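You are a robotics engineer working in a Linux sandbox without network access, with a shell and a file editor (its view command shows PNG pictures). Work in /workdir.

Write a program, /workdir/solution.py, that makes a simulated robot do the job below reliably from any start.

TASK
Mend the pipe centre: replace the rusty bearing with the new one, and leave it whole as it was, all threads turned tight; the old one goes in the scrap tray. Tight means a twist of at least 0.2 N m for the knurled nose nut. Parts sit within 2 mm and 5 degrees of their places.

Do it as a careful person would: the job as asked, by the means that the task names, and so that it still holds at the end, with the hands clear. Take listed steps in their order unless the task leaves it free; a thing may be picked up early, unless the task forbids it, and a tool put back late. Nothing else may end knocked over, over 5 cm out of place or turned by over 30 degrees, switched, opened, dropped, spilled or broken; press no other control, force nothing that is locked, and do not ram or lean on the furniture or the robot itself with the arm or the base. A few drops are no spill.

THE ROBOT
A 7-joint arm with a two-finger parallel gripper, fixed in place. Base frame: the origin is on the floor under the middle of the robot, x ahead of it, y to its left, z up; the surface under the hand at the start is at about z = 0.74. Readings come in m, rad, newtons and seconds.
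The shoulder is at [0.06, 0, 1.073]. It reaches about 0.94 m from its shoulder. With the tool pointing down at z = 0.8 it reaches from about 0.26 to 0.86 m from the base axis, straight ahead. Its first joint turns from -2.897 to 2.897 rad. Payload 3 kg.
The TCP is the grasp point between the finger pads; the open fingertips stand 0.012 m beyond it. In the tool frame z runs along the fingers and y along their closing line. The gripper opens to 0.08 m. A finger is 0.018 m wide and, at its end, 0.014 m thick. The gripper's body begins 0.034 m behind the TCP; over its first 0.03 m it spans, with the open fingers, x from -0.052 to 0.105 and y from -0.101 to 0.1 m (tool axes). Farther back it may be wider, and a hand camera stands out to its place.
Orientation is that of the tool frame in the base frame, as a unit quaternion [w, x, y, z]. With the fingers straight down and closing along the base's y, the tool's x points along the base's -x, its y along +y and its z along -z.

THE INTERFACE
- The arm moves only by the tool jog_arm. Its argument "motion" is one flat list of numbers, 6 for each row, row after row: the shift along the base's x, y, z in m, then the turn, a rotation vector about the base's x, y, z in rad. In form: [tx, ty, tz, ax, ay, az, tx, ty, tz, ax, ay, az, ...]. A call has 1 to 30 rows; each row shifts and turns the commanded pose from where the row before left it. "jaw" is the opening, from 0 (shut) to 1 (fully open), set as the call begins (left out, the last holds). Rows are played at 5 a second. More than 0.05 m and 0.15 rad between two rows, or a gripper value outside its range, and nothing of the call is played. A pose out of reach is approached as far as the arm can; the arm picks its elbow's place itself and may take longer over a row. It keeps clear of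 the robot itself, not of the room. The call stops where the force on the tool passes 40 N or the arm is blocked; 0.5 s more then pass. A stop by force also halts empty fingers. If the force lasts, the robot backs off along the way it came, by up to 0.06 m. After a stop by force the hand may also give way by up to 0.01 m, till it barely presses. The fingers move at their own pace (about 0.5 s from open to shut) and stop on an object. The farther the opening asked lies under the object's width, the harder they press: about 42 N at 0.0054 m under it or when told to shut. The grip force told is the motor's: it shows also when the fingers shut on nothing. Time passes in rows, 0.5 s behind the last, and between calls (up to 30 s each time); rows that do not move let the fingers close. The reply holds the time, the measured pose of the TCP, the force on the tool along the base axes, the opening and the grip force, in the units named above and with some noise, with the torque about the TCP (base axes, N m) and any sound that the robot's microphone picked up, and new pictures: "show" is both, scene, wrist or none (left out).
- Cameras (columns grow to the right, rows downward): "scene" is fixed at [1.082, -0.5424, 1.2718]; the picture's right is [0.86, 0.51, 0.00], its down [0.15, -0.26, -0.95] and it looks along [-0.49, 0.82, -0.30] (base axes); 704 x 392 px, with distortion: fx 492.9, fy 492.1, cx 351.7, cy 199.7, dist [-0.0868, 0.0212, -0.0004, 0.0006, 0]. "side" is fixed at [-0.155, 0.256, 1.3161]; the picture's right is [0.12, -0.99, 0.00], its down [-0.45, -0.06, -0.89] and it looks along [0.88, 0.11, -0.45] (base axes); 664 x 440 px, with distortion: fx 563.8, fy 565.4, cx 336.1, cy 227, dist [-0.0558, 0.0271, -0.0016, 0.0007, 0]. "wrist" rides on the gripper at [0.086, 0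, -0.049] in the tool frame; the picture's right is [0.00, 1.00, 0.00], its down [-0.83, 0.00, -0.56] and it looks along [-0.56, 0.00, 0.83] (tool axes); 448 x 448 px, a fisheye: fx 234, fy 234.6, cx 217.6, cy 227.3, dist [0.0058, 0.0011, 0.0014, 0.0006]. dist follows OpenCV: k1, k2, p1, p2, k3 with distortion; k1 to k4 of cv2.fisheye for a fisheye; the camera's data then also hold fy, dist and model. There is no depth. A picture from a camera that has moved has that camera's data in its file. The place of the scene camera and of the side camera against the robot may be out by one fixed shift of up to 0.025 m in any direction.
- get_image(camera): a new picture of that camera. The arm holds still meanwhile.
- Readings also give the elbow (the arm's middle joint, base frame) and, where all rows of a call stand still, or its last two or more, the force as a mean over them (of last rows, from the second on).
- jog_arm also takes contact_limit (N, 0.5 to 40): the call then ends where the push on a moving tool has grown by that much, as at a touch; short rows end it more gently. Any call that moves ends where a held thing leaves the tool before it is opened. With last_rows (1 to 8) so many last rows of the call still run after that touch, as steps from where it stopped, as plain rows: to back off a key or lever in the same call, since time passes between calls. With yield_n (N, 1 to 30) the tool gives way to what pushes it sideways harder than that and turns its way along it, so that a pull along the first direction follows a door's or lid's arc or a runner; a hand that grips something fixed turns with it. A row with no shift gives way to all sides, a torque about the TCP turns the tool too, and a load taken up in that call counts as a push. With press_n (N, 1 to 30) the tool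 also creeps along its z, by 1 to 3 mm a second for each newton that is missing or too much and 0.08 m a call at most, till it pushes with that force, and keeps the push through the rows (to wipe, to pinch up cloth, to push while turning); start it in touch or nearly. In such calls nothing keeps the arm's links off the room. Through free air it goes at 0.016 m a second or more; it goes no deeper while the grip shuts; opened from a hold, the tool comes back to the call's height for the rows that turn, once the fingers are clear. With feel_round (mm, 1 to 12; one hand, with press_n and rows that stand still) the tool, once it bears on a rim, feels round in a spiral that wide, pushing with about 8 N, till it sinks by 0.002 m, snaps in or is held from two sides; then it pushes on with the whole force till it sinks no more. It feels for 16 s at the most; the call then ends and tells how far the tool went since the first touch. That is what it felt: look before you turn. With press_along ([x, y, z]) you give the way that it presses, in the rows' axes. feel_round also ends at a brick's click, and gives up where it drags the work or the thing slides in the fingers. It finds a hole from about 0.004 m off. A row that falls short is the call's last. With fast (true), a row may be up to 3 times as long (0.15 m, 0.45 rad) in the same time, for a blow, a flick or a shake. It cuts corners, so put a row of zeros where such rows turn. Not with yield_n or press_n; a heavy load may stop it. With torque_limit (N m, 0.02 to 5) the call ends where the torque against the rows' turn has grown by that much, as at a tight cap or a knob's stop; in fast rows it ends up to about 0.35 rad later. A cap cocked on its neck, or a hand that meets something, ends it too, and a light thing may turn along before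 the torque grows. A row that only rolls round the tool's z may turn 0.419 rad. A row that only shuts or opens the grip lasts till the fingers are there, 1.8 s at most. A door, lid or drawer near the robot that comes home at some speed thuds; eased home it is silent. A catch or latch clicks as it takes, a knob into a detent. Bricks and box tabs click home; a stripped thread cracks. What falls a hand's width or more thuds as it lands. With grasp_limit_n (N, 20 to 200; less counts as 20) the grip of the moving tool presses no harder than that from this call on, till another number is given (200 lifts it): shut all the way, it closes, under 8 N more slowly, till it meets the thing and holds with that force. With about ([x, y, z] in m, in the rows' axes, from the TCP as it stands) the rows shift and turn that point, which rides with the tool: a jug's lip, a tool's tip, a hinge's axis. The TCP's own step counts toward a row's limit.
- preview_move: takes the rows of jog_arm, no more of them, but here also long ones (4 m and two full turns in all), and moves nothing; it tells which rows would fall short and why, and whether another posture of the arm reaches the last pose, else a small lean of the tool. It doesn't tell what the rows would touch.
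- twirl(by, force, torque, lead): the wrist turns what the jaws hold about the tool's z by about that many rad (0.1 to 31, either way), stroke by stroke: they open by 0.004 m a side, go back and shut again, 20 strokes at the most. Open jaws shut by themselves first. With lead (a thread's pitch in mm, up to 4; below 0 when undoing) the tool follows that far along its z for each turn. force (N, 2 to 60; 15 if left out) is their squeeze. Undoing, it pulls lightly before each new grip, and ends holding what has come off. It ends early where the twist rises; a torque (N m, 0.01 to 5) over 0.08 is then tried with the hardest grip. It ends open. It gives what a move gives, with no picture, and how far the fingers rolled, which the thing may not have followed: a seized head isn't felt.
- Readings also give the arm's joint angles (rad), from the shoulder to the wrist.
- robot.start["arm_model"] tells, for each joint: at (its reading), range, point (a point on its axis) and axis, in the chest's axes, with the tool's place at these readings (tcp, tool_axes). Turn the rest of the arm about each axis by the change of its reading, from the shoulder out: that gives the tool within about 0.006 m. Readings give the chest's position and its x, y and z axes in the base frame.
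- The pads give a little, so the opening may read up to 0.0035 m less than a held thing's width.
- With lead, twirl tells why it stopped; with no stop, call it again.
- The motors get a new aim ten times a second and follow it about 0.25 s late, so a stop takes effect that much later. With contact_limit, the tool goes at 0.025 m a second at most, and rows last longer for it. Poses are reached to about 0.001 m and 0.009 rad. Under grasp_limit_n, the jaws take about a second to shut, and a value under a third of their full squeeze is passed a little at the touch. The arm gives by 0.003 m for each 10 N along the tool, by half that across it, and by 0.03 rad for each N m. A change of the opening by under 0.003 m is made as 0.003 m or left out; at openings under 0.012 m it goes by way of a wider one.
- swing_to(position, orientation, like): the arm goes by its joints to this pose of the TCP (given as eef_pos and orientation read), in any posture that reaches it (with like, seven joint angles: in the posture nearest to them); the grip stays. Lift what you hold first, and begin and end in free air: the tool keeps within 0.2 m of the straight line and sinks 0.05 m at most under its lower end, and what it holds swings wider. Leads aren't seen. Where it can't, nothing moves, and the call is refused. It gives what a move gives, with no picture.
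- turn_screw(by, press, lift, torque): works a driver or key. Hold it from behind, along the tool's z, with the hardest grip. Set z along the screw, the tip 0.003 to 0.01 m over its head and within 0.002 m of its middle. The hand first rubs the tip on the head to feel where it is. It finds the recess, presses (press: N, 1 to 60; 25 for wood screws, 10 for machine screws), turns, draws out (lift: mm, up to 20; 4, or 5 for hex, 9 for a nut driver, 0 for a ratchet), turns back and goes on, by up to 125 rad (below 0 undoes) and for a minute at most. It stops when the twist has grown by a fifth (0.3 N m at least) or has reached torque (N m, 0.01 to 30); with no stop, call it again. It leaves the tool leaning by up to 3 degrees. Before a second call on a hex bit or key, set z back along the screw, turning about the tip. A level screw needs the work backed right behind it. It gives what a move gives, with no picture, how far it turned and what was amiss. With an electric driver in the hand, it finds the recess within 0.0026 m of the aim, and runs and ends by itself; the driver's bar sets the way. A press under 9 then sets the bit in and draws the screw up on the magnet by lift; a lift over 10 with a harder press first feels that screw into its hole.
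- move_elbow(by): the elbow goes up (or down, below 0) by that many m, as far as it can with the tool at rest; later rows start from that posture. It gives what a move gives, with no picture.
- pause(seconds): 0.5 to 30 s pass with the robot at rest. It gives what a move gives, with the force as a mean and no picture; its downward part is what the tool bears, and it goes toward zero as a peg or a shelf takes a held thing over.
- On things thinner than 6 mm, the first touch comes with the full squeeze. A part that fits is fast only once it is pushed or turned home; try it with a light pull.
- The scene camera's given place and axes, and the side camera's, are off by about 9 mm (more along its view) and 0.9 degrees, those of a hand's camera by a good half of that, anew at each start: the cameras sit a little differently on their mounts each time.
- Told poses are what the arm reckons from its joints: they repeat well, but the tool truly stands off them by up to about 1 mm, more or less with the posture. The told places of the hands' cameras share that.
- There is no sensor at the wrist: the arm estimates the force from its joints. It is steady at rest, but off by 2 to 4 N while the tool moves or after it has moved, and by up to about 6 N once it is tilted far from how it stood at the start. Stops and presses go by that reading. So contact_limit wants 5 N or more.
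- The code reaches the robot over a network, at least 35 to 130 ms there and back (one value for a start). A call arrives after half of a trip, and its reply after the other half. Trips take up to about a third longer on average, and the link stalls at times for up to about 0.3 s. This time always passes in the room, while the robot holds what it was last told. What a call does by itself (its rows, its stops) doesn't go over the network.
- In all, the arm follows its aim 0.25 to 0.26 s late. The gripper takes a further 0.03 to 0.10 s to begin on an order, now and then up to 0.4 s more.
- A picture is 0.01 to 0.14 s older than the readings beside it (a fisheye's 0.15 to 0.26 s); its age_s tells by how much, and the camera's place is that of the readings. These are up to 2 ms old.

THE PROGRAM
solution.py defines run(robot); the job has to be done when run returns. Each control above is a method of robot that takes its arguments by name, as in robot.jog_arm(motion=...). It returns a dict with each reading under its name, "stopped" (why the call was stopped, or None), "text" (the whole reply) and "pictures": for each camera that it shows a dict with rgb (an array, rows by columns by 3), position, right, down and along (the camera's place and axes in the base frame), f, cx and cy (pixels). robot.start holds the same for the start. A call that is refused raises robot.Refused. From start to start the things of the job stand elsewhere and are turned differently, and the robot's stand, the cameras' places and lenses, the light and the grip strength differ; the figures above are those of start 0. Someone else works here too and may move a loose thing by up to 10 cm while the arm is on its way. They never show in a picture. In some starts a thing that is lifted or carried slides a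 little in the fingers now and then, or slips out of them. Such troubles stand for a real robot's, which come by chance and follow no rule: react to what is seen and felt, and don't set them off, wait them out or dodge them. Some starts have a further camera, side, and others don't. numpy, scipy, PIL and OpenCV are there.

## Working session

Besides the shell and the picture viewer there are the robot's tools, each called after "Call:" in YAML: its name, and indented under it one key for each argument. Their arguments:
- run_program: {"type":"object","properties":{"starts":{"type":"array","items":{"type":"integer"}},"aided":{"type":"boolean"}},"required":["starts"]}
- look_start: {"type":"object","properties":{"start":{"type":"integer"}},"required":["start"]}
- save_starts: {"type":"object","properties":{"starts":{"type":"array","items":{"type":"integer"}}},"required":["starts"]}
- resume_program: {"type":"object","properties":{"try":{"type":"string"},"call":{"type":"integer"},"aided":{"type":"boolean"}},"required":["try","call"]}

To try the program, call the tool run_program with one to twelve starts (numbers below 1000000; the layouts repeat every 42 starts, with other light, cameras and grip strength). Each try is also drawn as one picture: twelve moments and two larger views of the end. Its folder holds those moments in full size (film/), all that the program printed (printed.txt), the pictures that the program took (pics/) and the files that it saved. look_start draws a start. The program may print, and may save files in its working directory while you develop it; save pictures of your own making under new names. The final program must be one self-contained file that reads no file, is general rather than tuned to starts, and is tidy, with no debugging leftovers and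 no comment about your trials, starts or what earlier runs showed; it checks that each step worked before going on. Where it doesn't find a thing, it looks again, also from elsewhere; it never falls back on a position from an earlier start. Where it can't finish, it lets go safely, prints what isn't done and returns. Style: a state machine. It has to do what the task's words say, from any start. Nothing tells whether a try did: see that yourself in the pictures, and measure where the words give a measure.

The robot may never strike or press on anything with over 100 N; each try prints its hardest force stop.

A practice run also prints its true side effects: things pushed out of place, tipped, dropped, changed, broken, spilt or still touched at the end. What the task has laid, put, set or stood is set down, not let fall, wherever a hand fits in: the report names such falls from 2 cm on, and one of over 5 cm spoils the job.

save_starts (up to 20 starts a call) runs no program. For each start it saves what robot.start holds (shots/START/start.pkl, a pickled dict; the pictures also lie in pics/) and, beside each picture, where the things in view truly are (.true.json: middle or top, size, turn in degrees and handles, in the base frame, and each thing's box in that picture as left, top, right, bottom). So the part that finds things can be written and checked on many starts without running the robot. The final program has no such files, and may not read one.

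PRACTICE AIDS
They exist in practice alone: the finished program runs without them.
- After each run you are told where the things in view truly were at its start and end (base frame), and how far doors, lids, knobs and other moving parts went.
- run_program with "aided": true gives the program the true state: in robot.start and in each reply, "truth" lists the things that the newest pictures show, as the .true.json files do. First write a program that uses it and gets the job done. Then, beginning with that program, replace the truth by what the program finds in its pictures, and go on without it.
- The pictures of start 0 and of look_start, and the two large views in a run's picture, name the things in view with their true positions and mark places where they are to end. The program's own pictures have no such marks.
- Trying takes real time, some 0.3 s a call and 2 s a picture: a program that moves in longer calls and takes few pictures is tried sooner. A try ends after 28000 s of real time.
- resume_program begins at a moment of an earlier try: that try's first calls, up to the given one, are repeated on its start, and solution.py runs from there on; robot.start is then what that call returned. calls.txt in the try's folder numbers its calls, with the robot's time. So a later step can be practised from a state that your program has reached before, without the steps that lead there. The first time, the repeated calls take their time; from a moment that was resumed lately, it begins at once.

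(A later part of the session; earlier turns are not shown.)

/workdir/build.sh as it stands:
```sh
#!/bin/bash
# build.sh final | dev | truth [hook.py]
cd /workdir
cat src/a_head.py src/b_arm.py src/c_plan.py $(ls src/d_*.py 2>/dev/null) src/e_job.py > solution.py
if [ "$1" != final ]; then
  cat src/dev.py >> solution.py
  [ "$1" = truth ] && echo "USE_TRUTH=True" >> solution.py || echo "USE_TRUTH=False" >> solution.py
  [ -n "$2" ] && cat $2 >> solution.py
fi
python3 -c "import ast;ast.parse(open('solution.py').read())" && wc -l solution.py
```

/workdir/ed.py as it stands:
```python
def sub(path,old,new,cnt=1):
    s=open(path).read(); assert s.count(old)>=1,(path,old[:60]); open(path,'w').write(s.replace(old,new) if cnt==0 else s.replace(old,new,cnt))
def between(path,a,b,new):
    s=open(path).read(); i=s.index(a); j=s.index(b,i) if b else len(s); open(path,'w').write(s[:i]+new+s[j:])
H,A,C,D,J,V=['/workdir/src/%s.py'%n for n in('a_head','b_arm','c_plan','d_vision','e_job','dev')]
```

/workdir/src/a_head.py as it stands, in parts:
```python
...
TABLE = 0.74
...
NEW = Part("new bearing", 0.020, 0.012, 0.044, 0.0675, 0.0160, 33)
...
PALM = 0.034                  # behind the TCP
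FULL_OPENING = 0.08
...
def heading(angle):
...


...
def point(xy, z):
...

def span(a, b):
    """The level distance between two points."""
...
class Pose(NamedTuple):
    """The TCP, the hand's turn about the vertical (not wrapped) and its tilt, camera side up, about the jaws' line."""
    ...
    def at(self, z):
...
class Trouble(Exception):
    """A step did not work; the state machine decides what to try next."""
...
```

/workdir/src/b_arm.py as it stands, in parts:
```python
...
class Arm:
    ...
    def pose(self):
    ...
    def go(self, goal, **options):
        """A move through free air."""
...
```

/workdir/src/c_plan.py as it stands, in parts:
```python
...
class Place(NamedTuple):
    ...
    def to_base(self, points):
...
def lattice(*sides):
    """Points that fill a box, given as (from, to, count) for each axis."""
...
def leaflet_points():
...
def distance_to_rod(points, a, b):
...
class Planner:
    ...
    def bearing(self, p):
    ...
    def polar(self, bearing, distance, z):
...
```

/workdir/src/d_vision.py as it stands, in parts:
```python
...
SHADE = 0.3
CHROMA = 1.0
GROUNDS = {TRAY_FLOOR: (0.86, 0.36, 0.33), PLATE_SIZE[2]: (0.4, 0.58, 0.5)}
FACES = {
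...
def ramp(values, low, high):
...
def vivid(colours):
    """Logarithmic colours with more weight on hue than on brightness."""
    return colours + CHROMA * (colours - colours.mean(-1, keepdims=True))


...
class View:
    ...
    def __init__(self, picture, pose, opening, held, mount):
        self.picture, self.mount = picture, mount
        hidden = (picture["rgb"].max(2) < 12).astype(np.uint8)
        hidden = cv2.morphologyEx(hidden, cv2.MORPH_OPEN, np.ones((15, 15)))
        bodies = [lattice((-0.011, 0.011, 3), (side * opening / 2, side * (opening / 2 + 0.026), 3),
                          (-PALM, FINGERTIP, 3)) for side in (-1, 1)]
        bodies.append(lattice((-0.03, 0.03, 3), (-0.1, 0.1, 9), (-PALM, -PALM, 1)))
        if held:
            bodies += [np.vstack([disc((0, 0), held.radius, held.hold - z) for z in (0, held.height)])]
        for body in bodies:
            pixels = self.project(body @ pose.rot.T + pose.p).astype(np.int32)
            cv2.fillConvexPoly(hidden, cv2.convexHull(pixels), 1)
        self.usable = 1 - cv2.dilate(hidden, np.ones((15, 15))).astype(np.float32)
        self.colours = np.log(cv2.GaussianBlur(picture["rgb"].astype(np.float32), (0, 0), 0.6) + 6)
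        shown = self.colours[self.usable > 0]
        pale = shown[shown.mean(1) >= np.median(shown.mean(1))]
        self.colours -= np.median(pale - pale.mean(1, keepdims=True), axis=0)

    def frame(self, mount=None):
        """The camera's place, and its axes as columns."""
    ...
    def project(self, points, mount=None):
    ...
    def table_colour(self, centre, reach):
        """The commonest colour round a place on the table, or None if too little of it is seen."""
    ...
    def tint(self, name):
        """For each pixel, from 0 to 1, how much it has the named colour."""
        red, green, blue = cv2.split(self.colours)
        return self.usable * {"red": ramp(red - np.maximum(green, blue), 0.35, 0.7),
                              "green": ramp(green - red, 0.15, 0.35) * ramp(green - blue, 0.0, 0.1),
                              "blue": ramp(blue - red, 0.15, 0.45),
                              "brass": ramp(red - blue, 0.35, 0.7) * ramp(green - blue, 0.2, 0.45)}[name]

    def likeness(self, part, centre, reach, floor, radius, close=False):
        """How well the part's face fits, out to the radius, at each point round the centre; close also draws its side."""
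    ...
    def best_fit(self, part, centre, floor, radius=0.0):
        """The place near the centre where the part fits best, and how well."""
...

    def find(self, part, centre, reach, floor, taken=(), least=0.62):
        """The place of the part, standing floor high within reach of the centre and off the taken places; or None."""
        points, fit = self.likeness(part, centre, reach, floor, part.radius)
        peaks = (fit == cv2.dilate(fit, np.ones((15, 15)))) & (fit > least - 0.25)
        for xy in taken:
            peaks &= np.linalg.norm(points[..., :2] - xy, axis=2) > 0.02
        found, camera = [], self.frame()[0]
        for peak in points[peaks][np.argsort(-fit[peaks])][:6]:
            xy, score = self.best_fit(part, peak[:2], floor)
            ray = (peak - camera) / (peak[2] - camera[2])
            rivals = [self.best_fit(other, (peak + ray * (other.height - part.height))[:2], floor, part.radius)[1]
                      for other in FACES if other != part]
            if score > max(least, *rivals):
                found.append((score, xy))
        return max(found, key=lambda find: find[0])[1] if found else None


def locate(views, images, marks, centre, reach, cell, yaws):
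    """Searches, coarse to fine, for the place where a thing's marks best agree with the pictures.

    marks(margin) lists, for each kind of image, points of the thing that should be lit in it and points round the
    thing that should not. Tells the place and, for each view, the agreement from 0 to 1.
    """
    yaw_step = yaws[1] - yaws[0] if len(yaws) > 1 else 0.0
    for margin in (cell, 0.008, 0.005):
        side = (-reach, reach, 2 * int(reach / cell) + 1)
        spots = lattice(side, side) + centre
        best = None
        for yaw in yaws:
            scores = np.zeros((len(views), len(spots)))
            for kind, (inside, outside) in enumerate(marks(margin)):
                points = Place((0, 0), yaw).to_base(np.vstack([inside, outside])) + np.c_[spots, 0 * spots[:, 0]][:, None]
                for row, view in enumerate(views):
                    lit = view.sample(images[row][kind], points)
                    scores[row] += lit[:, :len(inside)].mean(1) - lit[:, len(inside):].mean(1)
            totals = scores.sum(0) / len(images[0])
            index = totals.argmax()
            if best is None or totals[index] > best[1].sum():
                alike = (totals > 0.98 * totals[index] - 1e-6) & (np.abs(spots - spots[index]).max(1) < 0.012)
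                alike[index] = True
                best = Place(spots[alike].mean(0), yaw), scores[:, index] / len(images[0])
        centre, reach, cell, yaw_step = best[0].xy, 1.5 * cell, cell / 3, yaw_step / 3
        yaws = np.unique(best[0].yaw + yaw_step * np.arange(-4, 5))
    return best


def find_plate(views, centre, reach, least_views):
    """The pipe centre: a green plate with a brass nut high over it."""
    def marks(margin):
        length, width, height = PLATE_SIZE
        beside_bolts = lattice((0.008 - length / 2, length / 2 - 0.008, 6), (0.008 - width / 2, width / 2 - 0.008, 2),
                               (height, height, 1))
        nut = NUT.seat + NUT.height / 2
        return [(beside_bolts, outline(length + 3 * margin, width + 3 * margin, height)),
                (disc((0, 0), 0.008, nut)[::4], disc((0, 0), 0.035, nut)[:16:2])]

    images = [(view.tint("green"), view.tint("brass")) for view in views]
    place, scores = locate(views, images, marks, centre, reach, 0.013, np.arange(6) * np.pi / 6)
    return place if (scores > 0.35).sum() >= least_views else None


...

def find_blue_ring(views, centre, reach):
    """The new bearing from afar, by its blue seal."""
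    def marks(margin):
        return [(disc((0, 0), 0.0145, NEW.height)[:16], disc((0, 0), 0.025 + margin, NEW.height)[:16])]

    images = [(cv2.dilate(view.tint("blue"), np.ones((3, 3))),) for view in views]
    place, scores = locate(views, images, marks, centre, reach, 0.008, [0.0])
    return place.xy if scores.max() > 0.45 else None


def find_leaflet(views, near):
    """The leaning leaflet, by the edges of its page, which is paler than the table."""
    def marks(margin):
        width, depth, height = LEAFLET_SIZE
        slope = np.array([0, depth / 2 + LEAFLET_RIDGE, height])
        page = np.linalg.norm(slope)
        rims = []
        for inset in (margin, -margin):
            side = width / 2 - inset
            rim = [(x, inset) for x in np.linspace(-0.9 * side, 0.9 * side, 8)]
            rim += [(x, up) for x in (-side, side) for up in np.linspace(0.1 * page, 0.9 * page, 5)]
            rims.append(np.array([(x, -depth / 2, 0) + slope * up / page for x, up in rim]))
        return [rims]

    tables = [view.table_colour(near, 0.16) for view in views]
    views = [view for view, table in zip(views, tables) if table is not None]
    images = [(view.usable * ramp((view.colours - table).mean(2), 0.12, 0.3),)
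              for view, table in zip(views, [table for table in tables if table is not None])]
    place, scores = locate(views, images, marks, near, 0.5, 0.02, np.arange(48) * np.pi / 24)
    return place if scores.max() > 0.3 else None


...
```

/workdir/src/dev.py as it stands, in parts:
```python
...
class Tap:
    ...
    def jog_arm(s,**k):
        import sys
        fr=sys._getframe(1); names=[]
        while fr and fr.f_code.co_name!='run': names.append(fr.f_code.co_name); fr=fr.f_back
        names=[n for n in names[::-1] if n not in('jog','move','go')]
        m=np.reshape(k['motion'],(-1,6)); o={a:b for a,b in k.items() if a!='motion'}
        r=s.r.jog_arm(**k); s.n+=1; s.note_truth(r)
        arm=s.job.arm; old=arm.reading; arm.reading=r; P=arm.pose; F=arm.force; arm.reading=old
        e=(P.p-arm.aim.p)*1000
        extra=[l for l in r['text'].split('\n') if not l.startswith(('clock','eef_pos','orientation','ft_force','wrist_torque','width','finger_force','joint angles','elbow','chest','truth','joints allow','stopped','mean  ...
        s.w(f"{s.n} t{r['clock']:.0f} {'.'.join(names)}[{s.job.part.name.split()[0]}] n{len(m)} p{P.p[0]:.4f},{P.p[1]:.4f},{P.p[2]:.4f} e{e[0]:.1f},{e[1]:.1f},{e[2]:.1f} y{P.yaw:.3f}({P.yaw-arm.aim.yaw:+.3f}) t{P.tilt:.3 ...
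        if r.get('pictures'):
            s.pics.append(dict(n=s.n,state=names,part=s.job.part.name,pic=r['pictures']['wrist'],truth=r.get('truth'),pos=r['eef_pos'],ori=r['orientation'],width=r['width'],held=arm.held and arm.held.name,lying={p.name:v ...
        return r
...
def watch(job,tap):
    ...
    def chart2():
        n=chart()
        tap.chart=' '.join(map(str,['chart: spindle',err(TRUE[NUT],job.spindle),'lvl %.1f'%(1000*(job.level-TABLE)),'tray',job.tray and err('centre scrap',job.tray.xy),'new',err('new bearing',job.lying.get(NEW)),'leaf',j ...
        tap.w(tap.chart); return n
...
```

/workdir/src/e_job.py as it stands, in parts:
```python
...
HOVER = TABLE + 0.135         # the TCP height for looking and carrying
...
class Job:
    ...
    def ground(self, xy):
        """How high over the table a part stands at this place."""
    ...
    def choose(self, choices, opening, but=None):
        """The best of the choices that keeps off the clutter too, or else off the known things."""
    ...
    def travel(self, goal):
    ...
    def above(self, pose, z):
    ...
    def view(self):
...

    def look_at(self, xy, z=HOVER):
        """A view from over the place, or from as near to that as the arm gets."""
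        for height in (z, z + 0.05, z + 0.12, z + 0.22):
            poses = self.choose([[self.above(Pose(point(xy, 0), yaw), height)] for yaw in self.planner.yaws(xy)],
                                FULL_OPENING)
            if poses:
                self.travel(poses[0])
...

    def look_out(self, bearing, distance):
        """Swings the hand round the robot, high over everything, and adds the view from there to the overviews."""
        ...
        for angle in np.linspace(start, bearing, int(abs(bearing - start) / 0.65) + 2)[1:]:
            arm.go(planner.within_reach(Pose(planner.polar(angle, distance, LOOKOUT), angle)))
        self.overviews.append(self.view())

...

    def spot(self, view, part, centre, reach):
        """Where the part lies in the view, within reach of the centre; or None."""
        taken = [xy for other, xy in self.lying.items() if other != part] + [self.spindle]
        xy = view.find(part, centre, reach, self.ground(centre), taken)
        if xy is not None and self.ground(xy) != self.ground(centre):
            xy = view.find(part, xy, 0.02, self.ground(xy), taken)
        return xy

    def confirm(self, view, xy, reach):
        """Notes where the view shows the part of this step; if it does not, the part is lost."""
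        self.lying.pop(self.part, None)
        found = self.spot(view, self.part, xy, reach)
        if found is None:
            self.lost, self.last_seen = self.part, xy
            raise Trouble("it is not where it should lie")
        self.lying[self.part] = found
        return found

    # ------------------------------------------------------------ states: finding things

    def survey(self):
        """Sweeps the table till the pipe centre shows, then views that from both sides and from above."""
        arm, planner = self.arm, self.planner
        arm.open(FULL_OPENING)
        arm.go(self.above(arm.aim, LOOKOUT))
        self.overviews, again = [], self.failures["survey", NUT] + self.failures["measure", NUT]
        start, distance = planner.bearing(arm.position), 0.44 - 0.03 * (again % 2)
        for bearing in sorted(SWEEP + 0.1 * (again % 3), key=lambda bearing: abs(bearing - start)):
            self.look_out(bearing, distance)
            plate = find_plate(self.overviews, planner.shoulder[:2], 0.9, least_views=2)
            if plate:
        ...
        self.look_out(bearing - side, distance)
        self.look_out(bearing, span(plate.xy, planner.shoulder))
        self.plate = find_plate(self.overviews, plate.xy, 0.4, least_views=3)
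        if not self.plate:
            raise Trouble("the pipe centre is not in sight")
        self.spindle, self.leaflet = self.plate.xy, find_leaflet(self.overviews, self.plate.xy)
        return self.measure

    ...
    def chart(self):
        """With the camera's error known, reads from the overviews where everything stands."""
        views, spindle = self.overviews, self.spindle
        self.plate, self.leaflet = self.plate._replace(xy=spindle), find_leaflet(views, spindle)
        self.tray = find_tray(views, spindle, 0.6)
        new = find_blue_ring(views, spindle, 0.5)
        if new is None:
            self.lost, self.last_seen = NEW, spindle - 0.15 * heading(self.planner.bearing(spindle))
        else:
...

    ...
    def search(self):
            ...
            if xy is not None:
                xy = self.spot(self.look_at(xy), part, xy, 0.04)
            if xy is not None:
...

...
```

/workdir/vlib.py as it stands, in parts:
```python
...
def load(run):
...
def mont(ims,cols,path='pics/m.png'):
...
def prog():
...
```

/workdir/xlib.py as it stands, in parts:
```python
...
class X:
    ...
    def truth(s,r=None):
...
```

```bash
cd /workdir && python3 - <<'E'
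from ed import *
between(D,"    def find(self","def locate(",'''    def find(self, part, centre, reach, floor, allowed=lambda xy: True, least=0.62):
        """The place of the part, standing floor high at an allowed place within reach of the centre; or None."""
        points, fit = self.likeness(part, centre, reach, floor, part.radius)
        peaks = (fit == cv2.dilate(fit, np.ones((15, 15)))) & (fit > least - 0.25)
        peaks = [peak for peak in points[peaks][np.argsort(-fit[peaks])][:40] if allowed(peak[:2])]
        found, camera = [], self.frame()[0]
        for peak in peaks[:6]:
            xy, score = self.best_fit(part, peak[:2], floor)
            ray = (peak - camera) / (peak[2] - camera[2])
            rivals = (self.best_fit(other, (peak + ray * (other.height - part.height))[:2], floor, part.radius)[1]
                      for other in FACES if other != part)
            if score > least and score > max(rivals) - 0.03:
                found.append((score, xy))
        return max(found, key=lambda find: find[0])[1] if found else None


''')
between(D,"def find_blue_ring","def find_leaflet","")
sub(D,'''                              "blue": ramp(blue - red, 0.15, 0.45),\n''',"")
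sub(D,"CHROMA = 1.0\n","")
sub(D,"colours + CHROMA * (colours - colours.mean(-1, keepdims=True))","2 * colours - colours.mean(-1, keepdims=True)")
between(J,"    def look_at(","    def look_out(",'''    def look_at(self, xy, z=HOVER, turned=False):
        """A view from over the place, or from as near to that as the arm gets; turned asks for another side."""
        yaws = [yaw for yaw in self.planner.yaws(xy) if not turned or abs(yaw - self.arm.aim.yaw) > 1.3]
        for height in (z, z + 0.05, z + 0.12, z + 0.22):
            poses = self.choose([[self.above(Pose(point(xy, 0), yaw), height)] for yaw in yaws], FULL_OPENING)
            if poses:
                self.travel(poses[0])
                break
        return self.view()

''')
between(J,"    def spot(self","    # ------------------------------------------------------------ states: finding",'''    def spot(self, view, part, centre, reach):
        """Where the part lies in the view, within reach of the centre; or None. The leaflet's prints do not count."""
        taken = [xy for other, xy in self.lying.items() if other != part] + [self.spindle]
        page = self.leaflet.to_base(leaflet_points()) if self.leaflet else np.zeros((1, 3))

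        def allowed(xy):
            return (min(span(xy, other) for other in taken) > 0.02
                    and distance_to_rod(page, view.frame()[0], point(xy, TABLE + part.height)) > 0.011)

        xy = view.find(part, centre, reach, self.ground(centre), allowed)
        if xy is not None and self.ground(xy) != self.ground(centre):
            xy = view.find(part, xy, 0.02, self.ground(xy), allowed)
        return xy

    def sight(self, view, xy, reach):
        """Where this step's part lies near the place, or None; against glare it looks again from another side."""
        found = self.spot(view, self.part, xy, reach)
        return self.spot(self.look_at(xy, turned=True), self.part, xy, reach) if found is None else found

    def confirm(self, view, xy, reach):
        """Notes where this step's part lies; if it does not show near the place, it is lost."""
        found = self.sight(view, xy, reach)
        if found is None:
            self.lying.pop(self.part, None)
            self.lost, self.last_seen = self.part, xy
            raise Trouble("it is not where it should lie")
        self.lying[self.part] = found
        return found

''')
sub(J,"xy = self.spot(self.look_at(xy), part, xy, 0.04)","xy = self.sight(self.look_at(xy), xy, 0.04)")
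sub(J,'''        new = find_blue_ring(views, spindle, 0.5)
''','''        sights = (self.spot(view, NEW, planner.polar(planner.bearing(spindle), 0.7, 0)[:2], 0.4) for view in views[::-1])
        new = next((xy for xy in sights if xy is not None), None)
'''.replace("planner.polar(planner.bearing(spindle), 0.7, 0)[:2]","near"))
sub(J,"        views, spindle = self.overviews, self.spindle\n","        views, spindle = self.overviews, self.spindle\n        near = spindle - 0.08 * heading(self.planner.bearing(spindle))\n")
sub(J,"self.lost, self.last_seen = NEW, spindle - 0.15 * heading(self.planner.bearing(spindle))","self.lost, self.last_seen = NEW, near")
sub(J,"self.plate, self.leaflet = self.plate._replace(xy=spindle), find_leaflet(views, spindle)","self.plate = (find_plate(views, spindle, 0.02, least_views=1) or self.plate)._replace(xy=spindle)\n        self.leaflet = find_leaflet(views, spindle)")
sub(V,"'lvl %.1f'","'pyaw %.0f'%((np.degrees(job.plate.yaw)-tap.truth['centre cone']['yaw']+90)%180-90) if 'centre cone' in tap.truth else '','lvl %.1f'")
sub(V,"spindle=s.job.spindle,","spindle=s.job.spindle,clutter=s.job.clutter,leaflet=s.job.leaflet and tuple(s.job.leaflet),")
E
cat > hook2.py <<'E'
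def DEV_HOOK(job,tap):
    def stop():
        job.arm.go(job.arm.aim.at(HOVER+.03)); job.view(); print(tap.chart); return None
    job.decide0=job.decide
    job.decide=lambda: stop() if job.charted else job.survey
    job.report=lambda: None
E
./build.sh dev hook2.py
```

```text
1401 solution.py
```

Call:
run_program:
  starts: [42,44,46,49,51,52,54,64,68,72,75,78]
  aided: true

```text
start 42: the program ran to its end; ended at 62 s after 40 calls; force stops 0; side effects: none; picture: runs/016_start42/film.png
truly, at the start (base frame, m): new bearing middle [0.606, 0.56, 0.746], turned -14.0 degrees; centre cone middle [0.488, 0.559, 0.802], turned -45.0 degrees; retaining collar middle [0.488, 0.559, 0.828], turned -45.0 degrees; knurled nose nut middle [0.488, 0.559, 0.838], turned -45.0 degrees; centre scrap top [0.63, 0.408, 0.744], turned -16.0 degrees; scrap tray middle [0.63, 0.408, 0.752], turned -16.0 degrees
truly, at the end (base frame, m): new bearing middle [0.606, 0.56, 0.746], turned -14.0 degrees; centre cone middle [0.488, 0.559, 0.802], turned -45.0 degrees; retaining collar middle [0.488, 0.559, 0.828], turned -45.0 degrees; knurled nose nut middle [0.488, 0.559, 0.838], turned -45.0 degrees; centre scrap top [0.63, 0.408, 0.744], turned -16.0 degrees; scrap tray middle [0.63, 0.408, 0.752], turned -16.0 degrees; leaflet middle [0.737, 0.723, 0.873], turned -34.0 degrees
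#40 chart: spindle [-0.4 -0.5] pyaw -2 lvl -0.5 tray [1.  3.4] new [-0.5  1.5] leaf [0.6 6.8] clutter 195 views 5

start 44: the program ran to its end; ended at 64 s after 40 calls; force stops 0; side effects: none; picture: runs/016_start44/film.png
truly, at the start (base frame, m): new bearing middle [0.445, 0.619, 0.746], turned -157.0 degrees; centre cone middle [0.488, 0.488, 0.802], turned -45.0 degrees; retaining collar middle [0.488, 0.488, 0.828], turned -45.0 degrees; knurled nose nut middle [0.488, 0.488, 0.838], turned -45.0 degrees; centre scrap top [0.581, 0.251, 0.744], turned -34.0 degrees; scrap tray middle [0.581, 0.251, 0.752], turned -34.0 degrees
truly, at the end (base frame, m): new bearing middle [0.445, 0.619, 0.746], turned -157.0 degrees; centre cone middle [0.488, 0.488, 0.802], turned -45.0 degrees; retaining collar middle [0.488, 0.488, 0.828], turned -45.0 degrees; knurled nose nut middle [0.488, 0.488, 0.838], turned -45.0 degrees; centre scrap top [0.581, 0.251, 0.744], turned -34.0 degrees; leaflet middle [0.737, 0.606, 0.873], turned -55.0 degrees; scrap tray middle [0.581, 0.251, 0.752], turned -34.0 degrees
#40 chart: spindle [ 1.  -0.9] pyaw -2 lvl -0.5 tray [ 3.6 -1.1] new [ 2.6 -2. ] leaf [ 7.  -1.4] clutter 122 views 5

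start 46: the program ran to its end; ended at 69 s after 44 calls; force stops 0; side effects: none; picture: runs/016_start46/film.png
truly, at the start (base frame, m): new bearing middle [0.515, 0.669, 0.746], turned -138.0 degrees; centre cone middle [0.594, 0.523, 0.802], turned -45.0 degrees; retaining collar middle [0.594, 0.523, 0.828], turned -45.0 degrees; knurled nose nut middle [0.594, 0.523, 0.838], turned -45.0 degrees; centre scrap top [0.797, 0.308, 0.744], turned -29.0 degrees
truly, at the end (base frame, m): new bearing middle [0.515, 0.669, 0.746], turned -138.0 degrees; centre cone middle [0.594, 0.523, 0.802], turned -45.0 degrees; retaining collar middle [0.594, 0.523, 0.828], turned -45.0 degrees; knurled nose nut middle [0.594, 0.523, 0.838], turned -45.0 degrees; centre scrap top [0.797, 0.308, 0.744], turned -29.0 degrees; leaflet middle [0.793, 0.57, 0.873], turned -45.0 degrees; scrap tray middle [0.797, 0.308, 0.752], turned -29.0 degrees
#44 chart: spindle [ 0.7 -0.3] pyaw 2 lvl -0.1 tray [ 0.2 -3.8] new [ 0.5 -2.8] leaf [ 4.2 -2.3] clutter 253 views 6

start 49: the program ran to its end; ended at 65 s after 43 calls; force stops 0; side effects: none; picture: runs/016_start49/film.png
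truly, at the start (base frame, m): new bearing middle [0.533, 0.395, 0.746], turned 76.0 degrees; centre cone middle [0.573, 0.502, 0.802], turned 135.0 degrees; retaining collar middle [0.573, 0.502, 0.828], turned 135.0 degrees; knurled nose nut middle [0.573, 0.502, 0.838], turned 135.0 degrees; centre scrap top [0.288, 0.718, 0.744], turned 143.0 degrees; shim case middle [0.007, 0.573, 0.757], turned 129.0 degrees; scrap tray middle [0.288, 0.718, 0.752], turned 143.0 degrees
truly, at the end (base frame, m): new bearing middle [0.533, 0.395, 0.746], turned 76.0 degrees; centre cone middle [0.573, 0.502, 0.802], turned 135.0 degrees; retaining collar middle [0.573, 0.502, 0.828], turned 135.0 degrees; knurled nose nut middle [0.573, 0.502, 0.838], turned 135.0 degrees; centre scrap top [0.288, 0.718, 0.744], turned 143.0 degrees; leaflet middle [0.428, 0.264, 0.873], turned 140.0 degrees; scrap tray middle [0.288, 0.718, 0.752], turned 143.0 degrees
#43 chart: spindle [-1.2  1.2] pyaw 2 lvl -0.9 tray [ 0.7 -3. ] new [-2.2 -0.4] leaf [-1.2 -0.8] clutter 116 views 6

start 51: the program ran to its end; ended at 60 s after 40 calls; force stops 0; side effects: none; picture: runs/016_start51/film.png
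truly, at the start (base frame, m): new bearing middle [0.59, 0.302, 0.746], turned -47.0 degrees; centre cone middle [0.64, 0.0, 0.802], turned -90.0 degrees; retaining collar middle [0.64, 0.0, 0.828], turned -90.0 degrees; knurled nose nut middle [0.64, 0.0, 0.838], turned -90.0 degrees; centre scrap top [0.544, -0.286, 0.744], turned -69.0 degrees; scrap tray middle [0.544, -0.286, 0.752], turned -69.0 degrees; leaflet middle [0.845, -0.108, 0.873], turned -84.0 degrees
truly, at the end (base frame, m): new bearing middle [0.59, 0.302, 0.746], turned -47.0 degrees; centre cone middle [0.64, 0.0, 0.802], turned -90.0 degrees; retaining collar middle [0.64, 0.0, 0.828], turned -90.0 degrees; knurled nose nut middle [0.64, 0.0, 0.838], turned -90.0 degrees; centre scrap top [0.544, -0.286, 0.744], turned -69.0 degrees; leaflet middle [0.845, -0.108, 0.873], turned -84.0 degrees; scrap tray middle [0.544, -0.286, 0.752], turned -69.0 degrees
#40 chart: spindle [ 0.4 -0.5] pyaw 0 lvl 0.2 tray [ 1.7 -1.4] new [0.9 1.5] leaf [ 5.4 -0. ] clutter 435 views 5

start 52: the program ran to its end; ended at 64 s after 41 calls; force stops 0; side effects: none; picture: runs/016_start52/film.png
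truly, at the start (base frame, m): new bearing middle [0.638, 0.398, 0.746], turned 111.0 degrees; centre cone middle [0.573, 0.502, 0.802], turned 135.0 degrees; retaining collar middle [0.573, 0.502, 0.828], turned 135.0 degrees; knurled nose nut middle [0.573, 0.502, 0.838], turned 135.0 degrees; centre scrap top [0.276, 0.618, 0.744], turned 151.0 degrees; shim case middle [0.007, 0.573, 0.757], turned 129.0 degrees; scrap tray middle [0.276, 0.618, 0.752], turned 151.0 degrees
truly, at the end (base frame, m): new bearing middle [0.638, 0.398, 0.746], turned 111.0 degrees; centre cone middle [0.573, 0.502, 0.802], turned 135.0 degrees; retaining collar middle [0.573, 0.502, 0.828], turned 135.0 degrees; knurled nose nut middle [0.573, 0.502, 0.838], turned 135.0 degrees; centre scrap top [0.276, 0.618, 0.744], turned 151.0 degrees; leaflet middle [0.46, 0.296, 0.873], turned 123.0 degrees; scrap tray middle [0.276, 0.618, 0.752], turned 151.0 degrees
#41 chart: spindle [-0.1  0.8] pyaw 2 lvl 0.3 tray [-0.3  2. ] new [ 0.8 -0.2] leaf None clutter 174 views 6

start 54: the program ran to its end; ended at 60 s after 40 calls; force stops 0; side effects: none; picture: runs/016_start54/film.png
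truly, at the start (base frame, m): new bearing middle [0.237, 0.82, 0.746], turned 52.0 degrees; centre cone middle [0.417, 0.559, 0.802], turned -45.0 degrees; retaining collar middle [0.417, 0.559, 0.828], turned -45.0 degrees; knurled nose nut middle [0.417, 0.559, 0.838], turned -45.0 degrees; centre scrap top [0.554, 0.355, 0.744], turned -10.0 degrees
truly, at the end (base frame, m): new bearing middle [0.237, 0.82, 0.746], turned 52.0 degrees; centre cone middle [0.417, 0.559, 0.802], turned -45.0 degrees; retaining collar middle [0.417, 0.559, 0.828], turned -45.0 degrees; knurled nose nut middle [0.417, 0.559, 0.838], turned -45.0 degrees; centre scrap top [0.554, 0.355, 0.744], turned -10.0 degrees; leaflet middle [0.558, 0.791, 0.873], turned -50.0 degrees; scrap tray middle [0.554, 0.355, 0.752], turned -10.0 degrees
#40 chart: spindle [ 1.  -1.1] pyaw 68 lvl -0.6 tray [4.6 0.4] new [ 4.3 -2.4] leaf [7.5 0.7] clutter 184 views 5

start 64: the program ran to its end; ended at 59 s after 40 calls; force stops 0; side effects: none; picture: runs/016_start64/film.png
truly, at the start (base frame, m): new bearing middle [0.684, 0.192, 0.746], turned -49.0 degrees; centre cone middle [0.64, 0.05, 0.802], turned -90.0 degrees; retaining collar middle [0.64, 0.05, 0.828], turned -90.0 degrees; knurled nose nut middle [0.64, 0.05, 0.838], turned -90.0 degrees; centre scrap top [0.726, -0.26, 0.744], turned -78.0 degrees
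truly, at the end (base frame, m): new bearing middle [0.684, 0.192, 0.746], turned -49.0 degrees; centre cone middle [0.64, 0.05, 0.802], turned -90.0 degrees; retaining collar middle [0.64, 0.05, 0.828], turned -90.0 degrees; knurled nose nut middle [0.64, 0.05, 0.838], turned -90.0 degrees; centre scrap top [0.726, -0.26, 0.744], turned -78.0 degrees; leaflet middle [0.953, -0.061, 0.873], turned -98.0 degrees; scrap tray middle [0.726, -0.26, 0.752], turned -78.0 degrees
#40 chart: spindle [ 0.  -0.4] pyaw 0 lvl 0.1 tray [ 2.2 -5.4] new [ 1.8 -1.2] leaf [ 4.5 -4.4] clutter 269 views 5

start 68: the program ran to its end; ended at 79 s after 47 calls; force stops 0; side effects: none; picture: runs/016_start68/film.png
truly, at the start (base frame, m): new bearing middle [0.364, 0.66, 0.746], turned -169.0 degrees; centre cone middle [0.629, 0.559, 0.802], turned -45.0 degrees; retaining collar middle [0.629, 0.559, 0.828], turned -45.0 degrees; knurled nose nut middle [0.629, 0.559, 0.838], turned -45.0 degrees; centre scrap top [0.763, 0.3, 0.744], turned -61.0 degrees
truly, at the end (base frame, m): new bearing middle [0.364, 0.66, 0.746], turned -169.0 degrees; centre cone middle [0.629, 0.559, 0.802], turned -45.0 degrees; retaining collar middle [0.629, 0.559, 0.828], turned -45.0 degrees; knurled nose nut middle [0.629, 0.559, 0.838], turned -45.0 degrees; centre scrap top [0.763, 0.3, 0.744], turned -61.0 degrees; leaflet middle [0.842, 0.695, 0.873], turned -47.0 degrees; scrap tray middle [0.763, 0.3, 0.752], turned -61.0 degrees
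#47 chart: spindle [ 0.5 -1.3] pyaw -2 lvl -0.4 tray [-5.  -3.8] new [-0.6 -2.2] leaf [ 2.5 -1. ] clutter 316 views 7

start 72: the program ran to its end; ended at 58 s after 41 calls; force stops 0; side effects: none; picture: runs/016_start72/film.png
truly, at the start (base frame, m): new bearing middle [0.521, 0.451, 0.746], turned -151.0 degrees; centre cone middle [0.64, 0.45, 0.802], turned -90.0 degrees; retaining collar middle [0.64, 0.45, 0.828], turned -90.0 degrees; knurled nose nut middle [0.64, 0.45, 0.838], turned -90.0 degrees; centre scrap top [0.768, 0.186, 0.744], turned -115.0 degrees
truly, at the end (base frame, m): new bearing middle [0.521, 0.451, 0.746], turned -151.0 degrees; centre cone middle [0.64, 0.45, 0.802], turned -90.0 degrees; retaining collar middle [0.64, 0.45, 0.828], turned -90.0 degrees; knurled nose nut middle [0.64, 0.45, 0.838], turned -90.0 degrees; centre scrap top [0.768, 0.186, 0.744], turned -115.0 degrees; leaflet middle [0.905, 0.507, 0.873], turned -94.0 degrees; scrap tray middle [0.768, 0.186, 0.752], turned -115.0 degrees
#41 chart: spindle [-0.8  0. ] pyaw -3 lvl -0.8 tray [-0.4 -2.2] new [-3.5 -1.1] leaf [-0.8 -2. ] clutter 389 views 5

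start 75: the program ran to its end; ended at 61 s after 41 calls; force stops 0; side effects: none; picture: runs/016_start75/film.png
truly, at the start (base frame, m): new bearing middle [0.558, 0.337, 0.746], turned 80.0 degrees; centre cone middle [0.573, 0.502, 0.802], turned 135.0 degrees; retaining collar middle [0.573, 0.502, 0.828], turned 135.0 degrees; knurled nose nut middle [0.573, 0.502, 0.838], turned 135.0 degrees; centre scrap top [0.383, 0.644, 0.744], turned 145.0 degrees; shim case middle [0.007, 0.573, 0.757], turned 129.0 degrees; leaflet middle [0.36, 0.27, 0.873], turned 138.0 degrees
truly, at the end (base frame, m): new bearing middle [0.558, 0.337, 0.746], turned 80.0 degrees; centre cone middle [0.573, 0.502, 0.802], turned 135.0 degrees; retaining collar middle [0.573, 0.502, 0.828], turned 135.0 degrees; knurled nose nut middle [0.573, 0.502, 0.838], turned 135.0 degrees; centre scrap top [0.383, 0.644, 0.744], turned 145.0 degrees; scrap tray middle [0.383, 0.644, 0.752], turned 145.0 degrees; leaflet middle [0.36, 0.27, 0.873], turned 138.0 degrees
#41 chart: spindle [-1.   0.8] pyaw 2 lvl 0.2 tray [ 0.2 -1.2] new [-3.6  0.8] leaf [-3.  -2.2] clutter 166 views 5

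start 78: the program ran to its end; ended at 70 s after 43 calls; force stops 0; side effects: none; picture: runs/016_start78/film.png
truly, at the start (base frame, m): new bearing middle [0.666, 0.561, 0.746], turned -54.0 degrees; centre cone middle [0.594, 0.523, 0.802], turned -45.0 degrees; retaining collar middle [0.594, 0.523, 0.828], turned -45.0 degrees; knurled nose nut middle [0.594, 0.523, 0.838], turned -45.0 degrees; centre scrap top [0.735, 0.303, 0.744], turned -30.0 degrees
truly, at the end (base frame, m): new bearing middle [0.666, 0.561, 0.746], turned -54.0 degrees; centre cone middle [0.594, 0.523, 0.802], turned -45.0 degrees; retaining collar middle [0.594, 0.523, 0.828], turned -45.0 degrees; knurled nose nut middle [0.594, 0.523, 0.838], turned -45.0 degrees; centre scrap top [0.735, 0.303, 0.744], turned -30.0 degrees; leaflet middle [0.839, 0.675, 0.873], turned -64.0 degrees; scrap tray middle [0.735, 0.303, 0.752], turned -30.0 degrees
#43 chart: spindle [-0.9  0.3] pyaw -2 lvl -0.9 tray [-0.3  0. ] new [-2.  -1.2] leaf [1.6 0.8] clutter 270 views 6
```

```bash
cd /workdir && cat > vt11.py <<'E'
from vlib import *
import sys
M=prog(); P=load(sys.argv[1]); S=[p for p in P if p['state'][0]=='survey']; c=P[-1]['spindle']; ims=[]
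for p in S[-3:]: ims.append(p['pic']['rgb'])
for p in S[-3:]:
    v=view(M,p); t=v.table_colour(c,.16); ims.append(np.uint8(np.dstack([np.clip(128+250*(v.colours-t).mean(2),0,255)]*3)*v.usable[...,None]))
mont(ims,3)
E
python3 vt11.py runs/016_start52
```

```text
(no output)
```

View /workdir/pics/m.png

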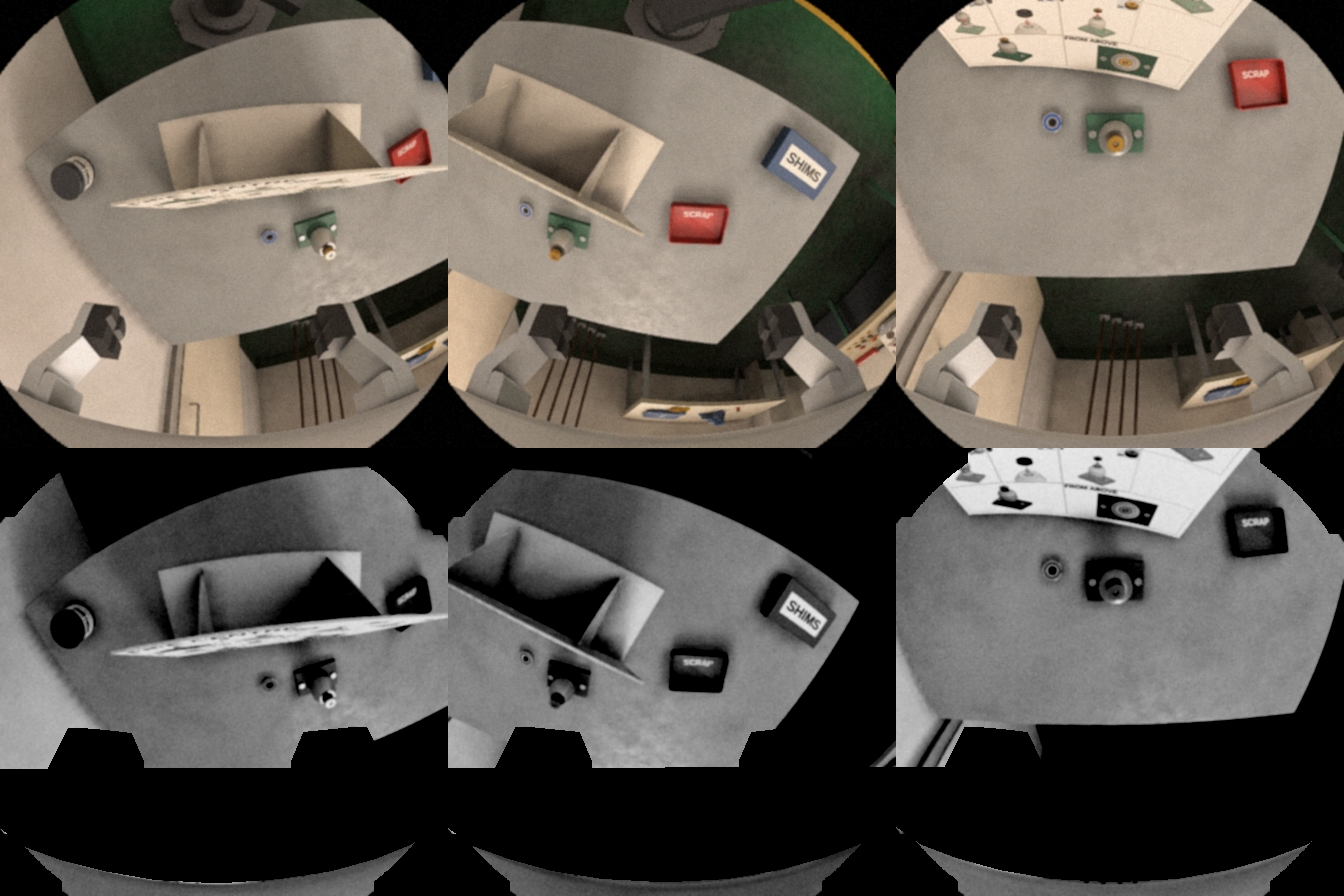

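```bash
cd /workdir && python3 - <<'E'
from ed import *
sub(D,'''        bodies.append(lattice((-0.03, 0.03, 3), (-0.1, 0.1, 9), (-PALM, -PALM, 1)))
''','''        palm = self.project(pose.p + pose.rot @ (0.03, 0.1, -PALM))
        hidden[max(int(palm[1]), 0):] = 1
''')
sub(D,"centre, reach, 0.013, np.arange(6) * np.pi / 6)","centre, reach, min(0.013, reach / 4), np.arange(6) * np.pi / 6)")
sub(J,"def look_out(self, bearing, distance):","def look_out(self, bearing, distance, turned=0.0):")
sub(J,"LOOKOUT), angle)))","LOOKOUT), angle + turned)))")
sub(J,'''        self.look_out(bearing, span(plate.xy, planner.shoulder))
''','''        for turned in (2.8, 0.0):
            self.look_out(bearing, span(plate.xy, planner.shoulder), turned)
''')
sub(J,"find_leaflet(self.overviews, self.plate.xy)\n",'''find_leaflet(self.overviews[-2:], self.plate.xy)
        if not self.leaflet and again < 2:
            raise Trouble("the leaflet, which the hand has to keep clear of, is not in sight")
''')
sub(J,"self.leaflet = find_leaflet(views, spindle)","self.leaflet = find_leaflet(views[-2:], spindle) or self.leaflet")
E
cat > vt12.py <<'E'
from vlib import *
import sys
M=prog(); G=M.find_plate.__globals__; loc=G['locate']; last=[]
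def spy(*a):
    r=loc(*a); last[:]=[r[1]]; return r
G['locate']=spy
for run in sys.argv[1:]:
    P=load(run); T={}
    for p in P[:14]: T.update(p['T'])
    c=np.array(T['knurled nose nut']['centre'][:2]); V=[view(M,p,P[-1]['mount']) for p in P if p['state'][0]=='survey']; t=T['leaflet']; o=[run[-8:]]
    pl=M.find_plate(V,c,.02,1); o+=['pl',round((np.degrees(pl.yaw)-T['centre cone']['yaw']+90)%180-90),np.round(last[0],1)]
    for k in (1,2,9):
        lf=M.find_leaflet(V[-k:],c); o+=['|',lf and (np.round((lf.xy-t['centre'][:2])*1000),round((np.degrees(lf.yaw)-t['yaw']+180)%360-180)),np.round(last[0],2)[-2:]]
    print(*[str(x).replace('array','') for x in o])
E
python3 vt12.py runs/016_*
```

```text
_start42 pl -2 [0.8 0.8 0.8 0.8 0.8] | (([2., 4.]), -1) [0.76] | (([1., 6.]), -1) [0.61 0.74] | (([1., 6.]), -1) [0.61 0.74]
_start44 pl -2 [0.8 0.8 0.8 0.7 0.8] | (([5., 0.]), -1) [0.77] | (([ 6., -1.]), 0) [0.48 0.76] | (([ 6., -0.]), 0) [0.48 0.76]
_start46 pl 2 [0.8 0.3 0.8 0.8 0.8 0.7] | (([ 1., -2.]), 0) [0.65] | (([ 3., -2.]), 0) [0.5  0.63] | (([ 4., -2.]), 0) [0.49 0.63]
_start49 pl 68 [0.2 0.7 0.4 0.4 0.7 0.5] | (([-3., -2.]), 0) [0.56] | (([-3., -1.]), 0) [0.41 0.49] | (([-3.,  1.]), 0) [0.41 0.49]
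_start51 pl -3 [0.7 0.8 0.8 0.6 0.8] | (([ 5., -2.]), 0) [0.77] | (([ 5., -2.]), -1) [0.53 0.75] | (([ 5., -1.]), 0) [0.5  0.77]
_start52 pl 68 [0.  0.7 0.2 0.2 0.7 0.6] | (([ 0., -2.]), 0) [0.65] | (([ 0., -2.]), 0) [0.   0.65] | None [0.25 0.17]
_start54 pl 68 [0.7 0.7 0.7 0.7 0.6] | (([16., 50.]), -113) [0.36] | (([6., 0.]), 1) [0.41 0.54] | (([7., 2.]), 1) [0.33 0.39]
_start64 pl 0 [0.8 0.7 0.7 0.8 0.8] | (([ 3., -4.]), 0) [0.81] | (([ 5., -4.]), -1) [0.52 0.81] | (([ 5., -4.]), -1) [0.52 0.81]
_start68 pl 68 [0.2 0.7 0.  0.8 0.8 0.7 0.6] | (([ 2., -1.]), 0) [0.59] | (([ 2., -1.]), 0) [0.13 0.59] | (([ 2., -2.]), 0) [0.14 0.58]
_start72 pl -3 [0.8 0.8 0.8 0.8 0.8] | (([0., 1.]), 0) [0.66] | (([0., 0.]), 0) [0.14 0.66] | (([-1., -2.]), 0) [0.13 0.64]
_start75 pl 2 [0.5 0.8 0.8 0.4 0.6] | (([-4., -2.]), 0) [0.59] | (([-6.,  1.]), 0) [0.3 0.6] | (([-5., -1.]), 0) [0.3 0.6]
_start78 pl -2 [0.8 0.3 0.8 0.7 0.8 0.7] | (([0., 1.]), 1) [0.71] | (([1., 1.]), 1) [0.27 0.72] | (([1., 0.]), 1) [0.27 0.71]
```

```bash
cd /workdir && sed -i 's/np.arange(6) \* np.pi \/ 6)/np.arange(12) * np.pi \/ 12)/' src/d_vision.py && cat > vt11.py <<'E'
from vlib import *
import sys
M=prog(); ims=[[],[],[]]
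for r in sys.argv[1:]:
    P=load(r); p=[p for p in P if p['state'][0]=='survey'][-1]; c=P[-1]['spindle']
    v=view(M,p); t=v.table_colour(c,.16); d=v.colours-t
    ims[0].append(p['pic']['rgb'][:330]); ims[1].append(np.uint8(np.dstack([np.clip(128+250*d.mean(2),0,255)]*3)*v.usable[...,None])[:330])
    ims[2].append(np.uint8(np.dstack([np.clip(128+600*cv2.GaussianBlur(d[...,0]-d[...,2],(0,0),1),0,255)]*3)*v.usable[...,None])[:330])
mont(sum(ims,[]),len(ims[0]))
E
python3 vt11.py runs/016_start54 runs/016_start68 runs/016_start75
```

```text
(no output)
```

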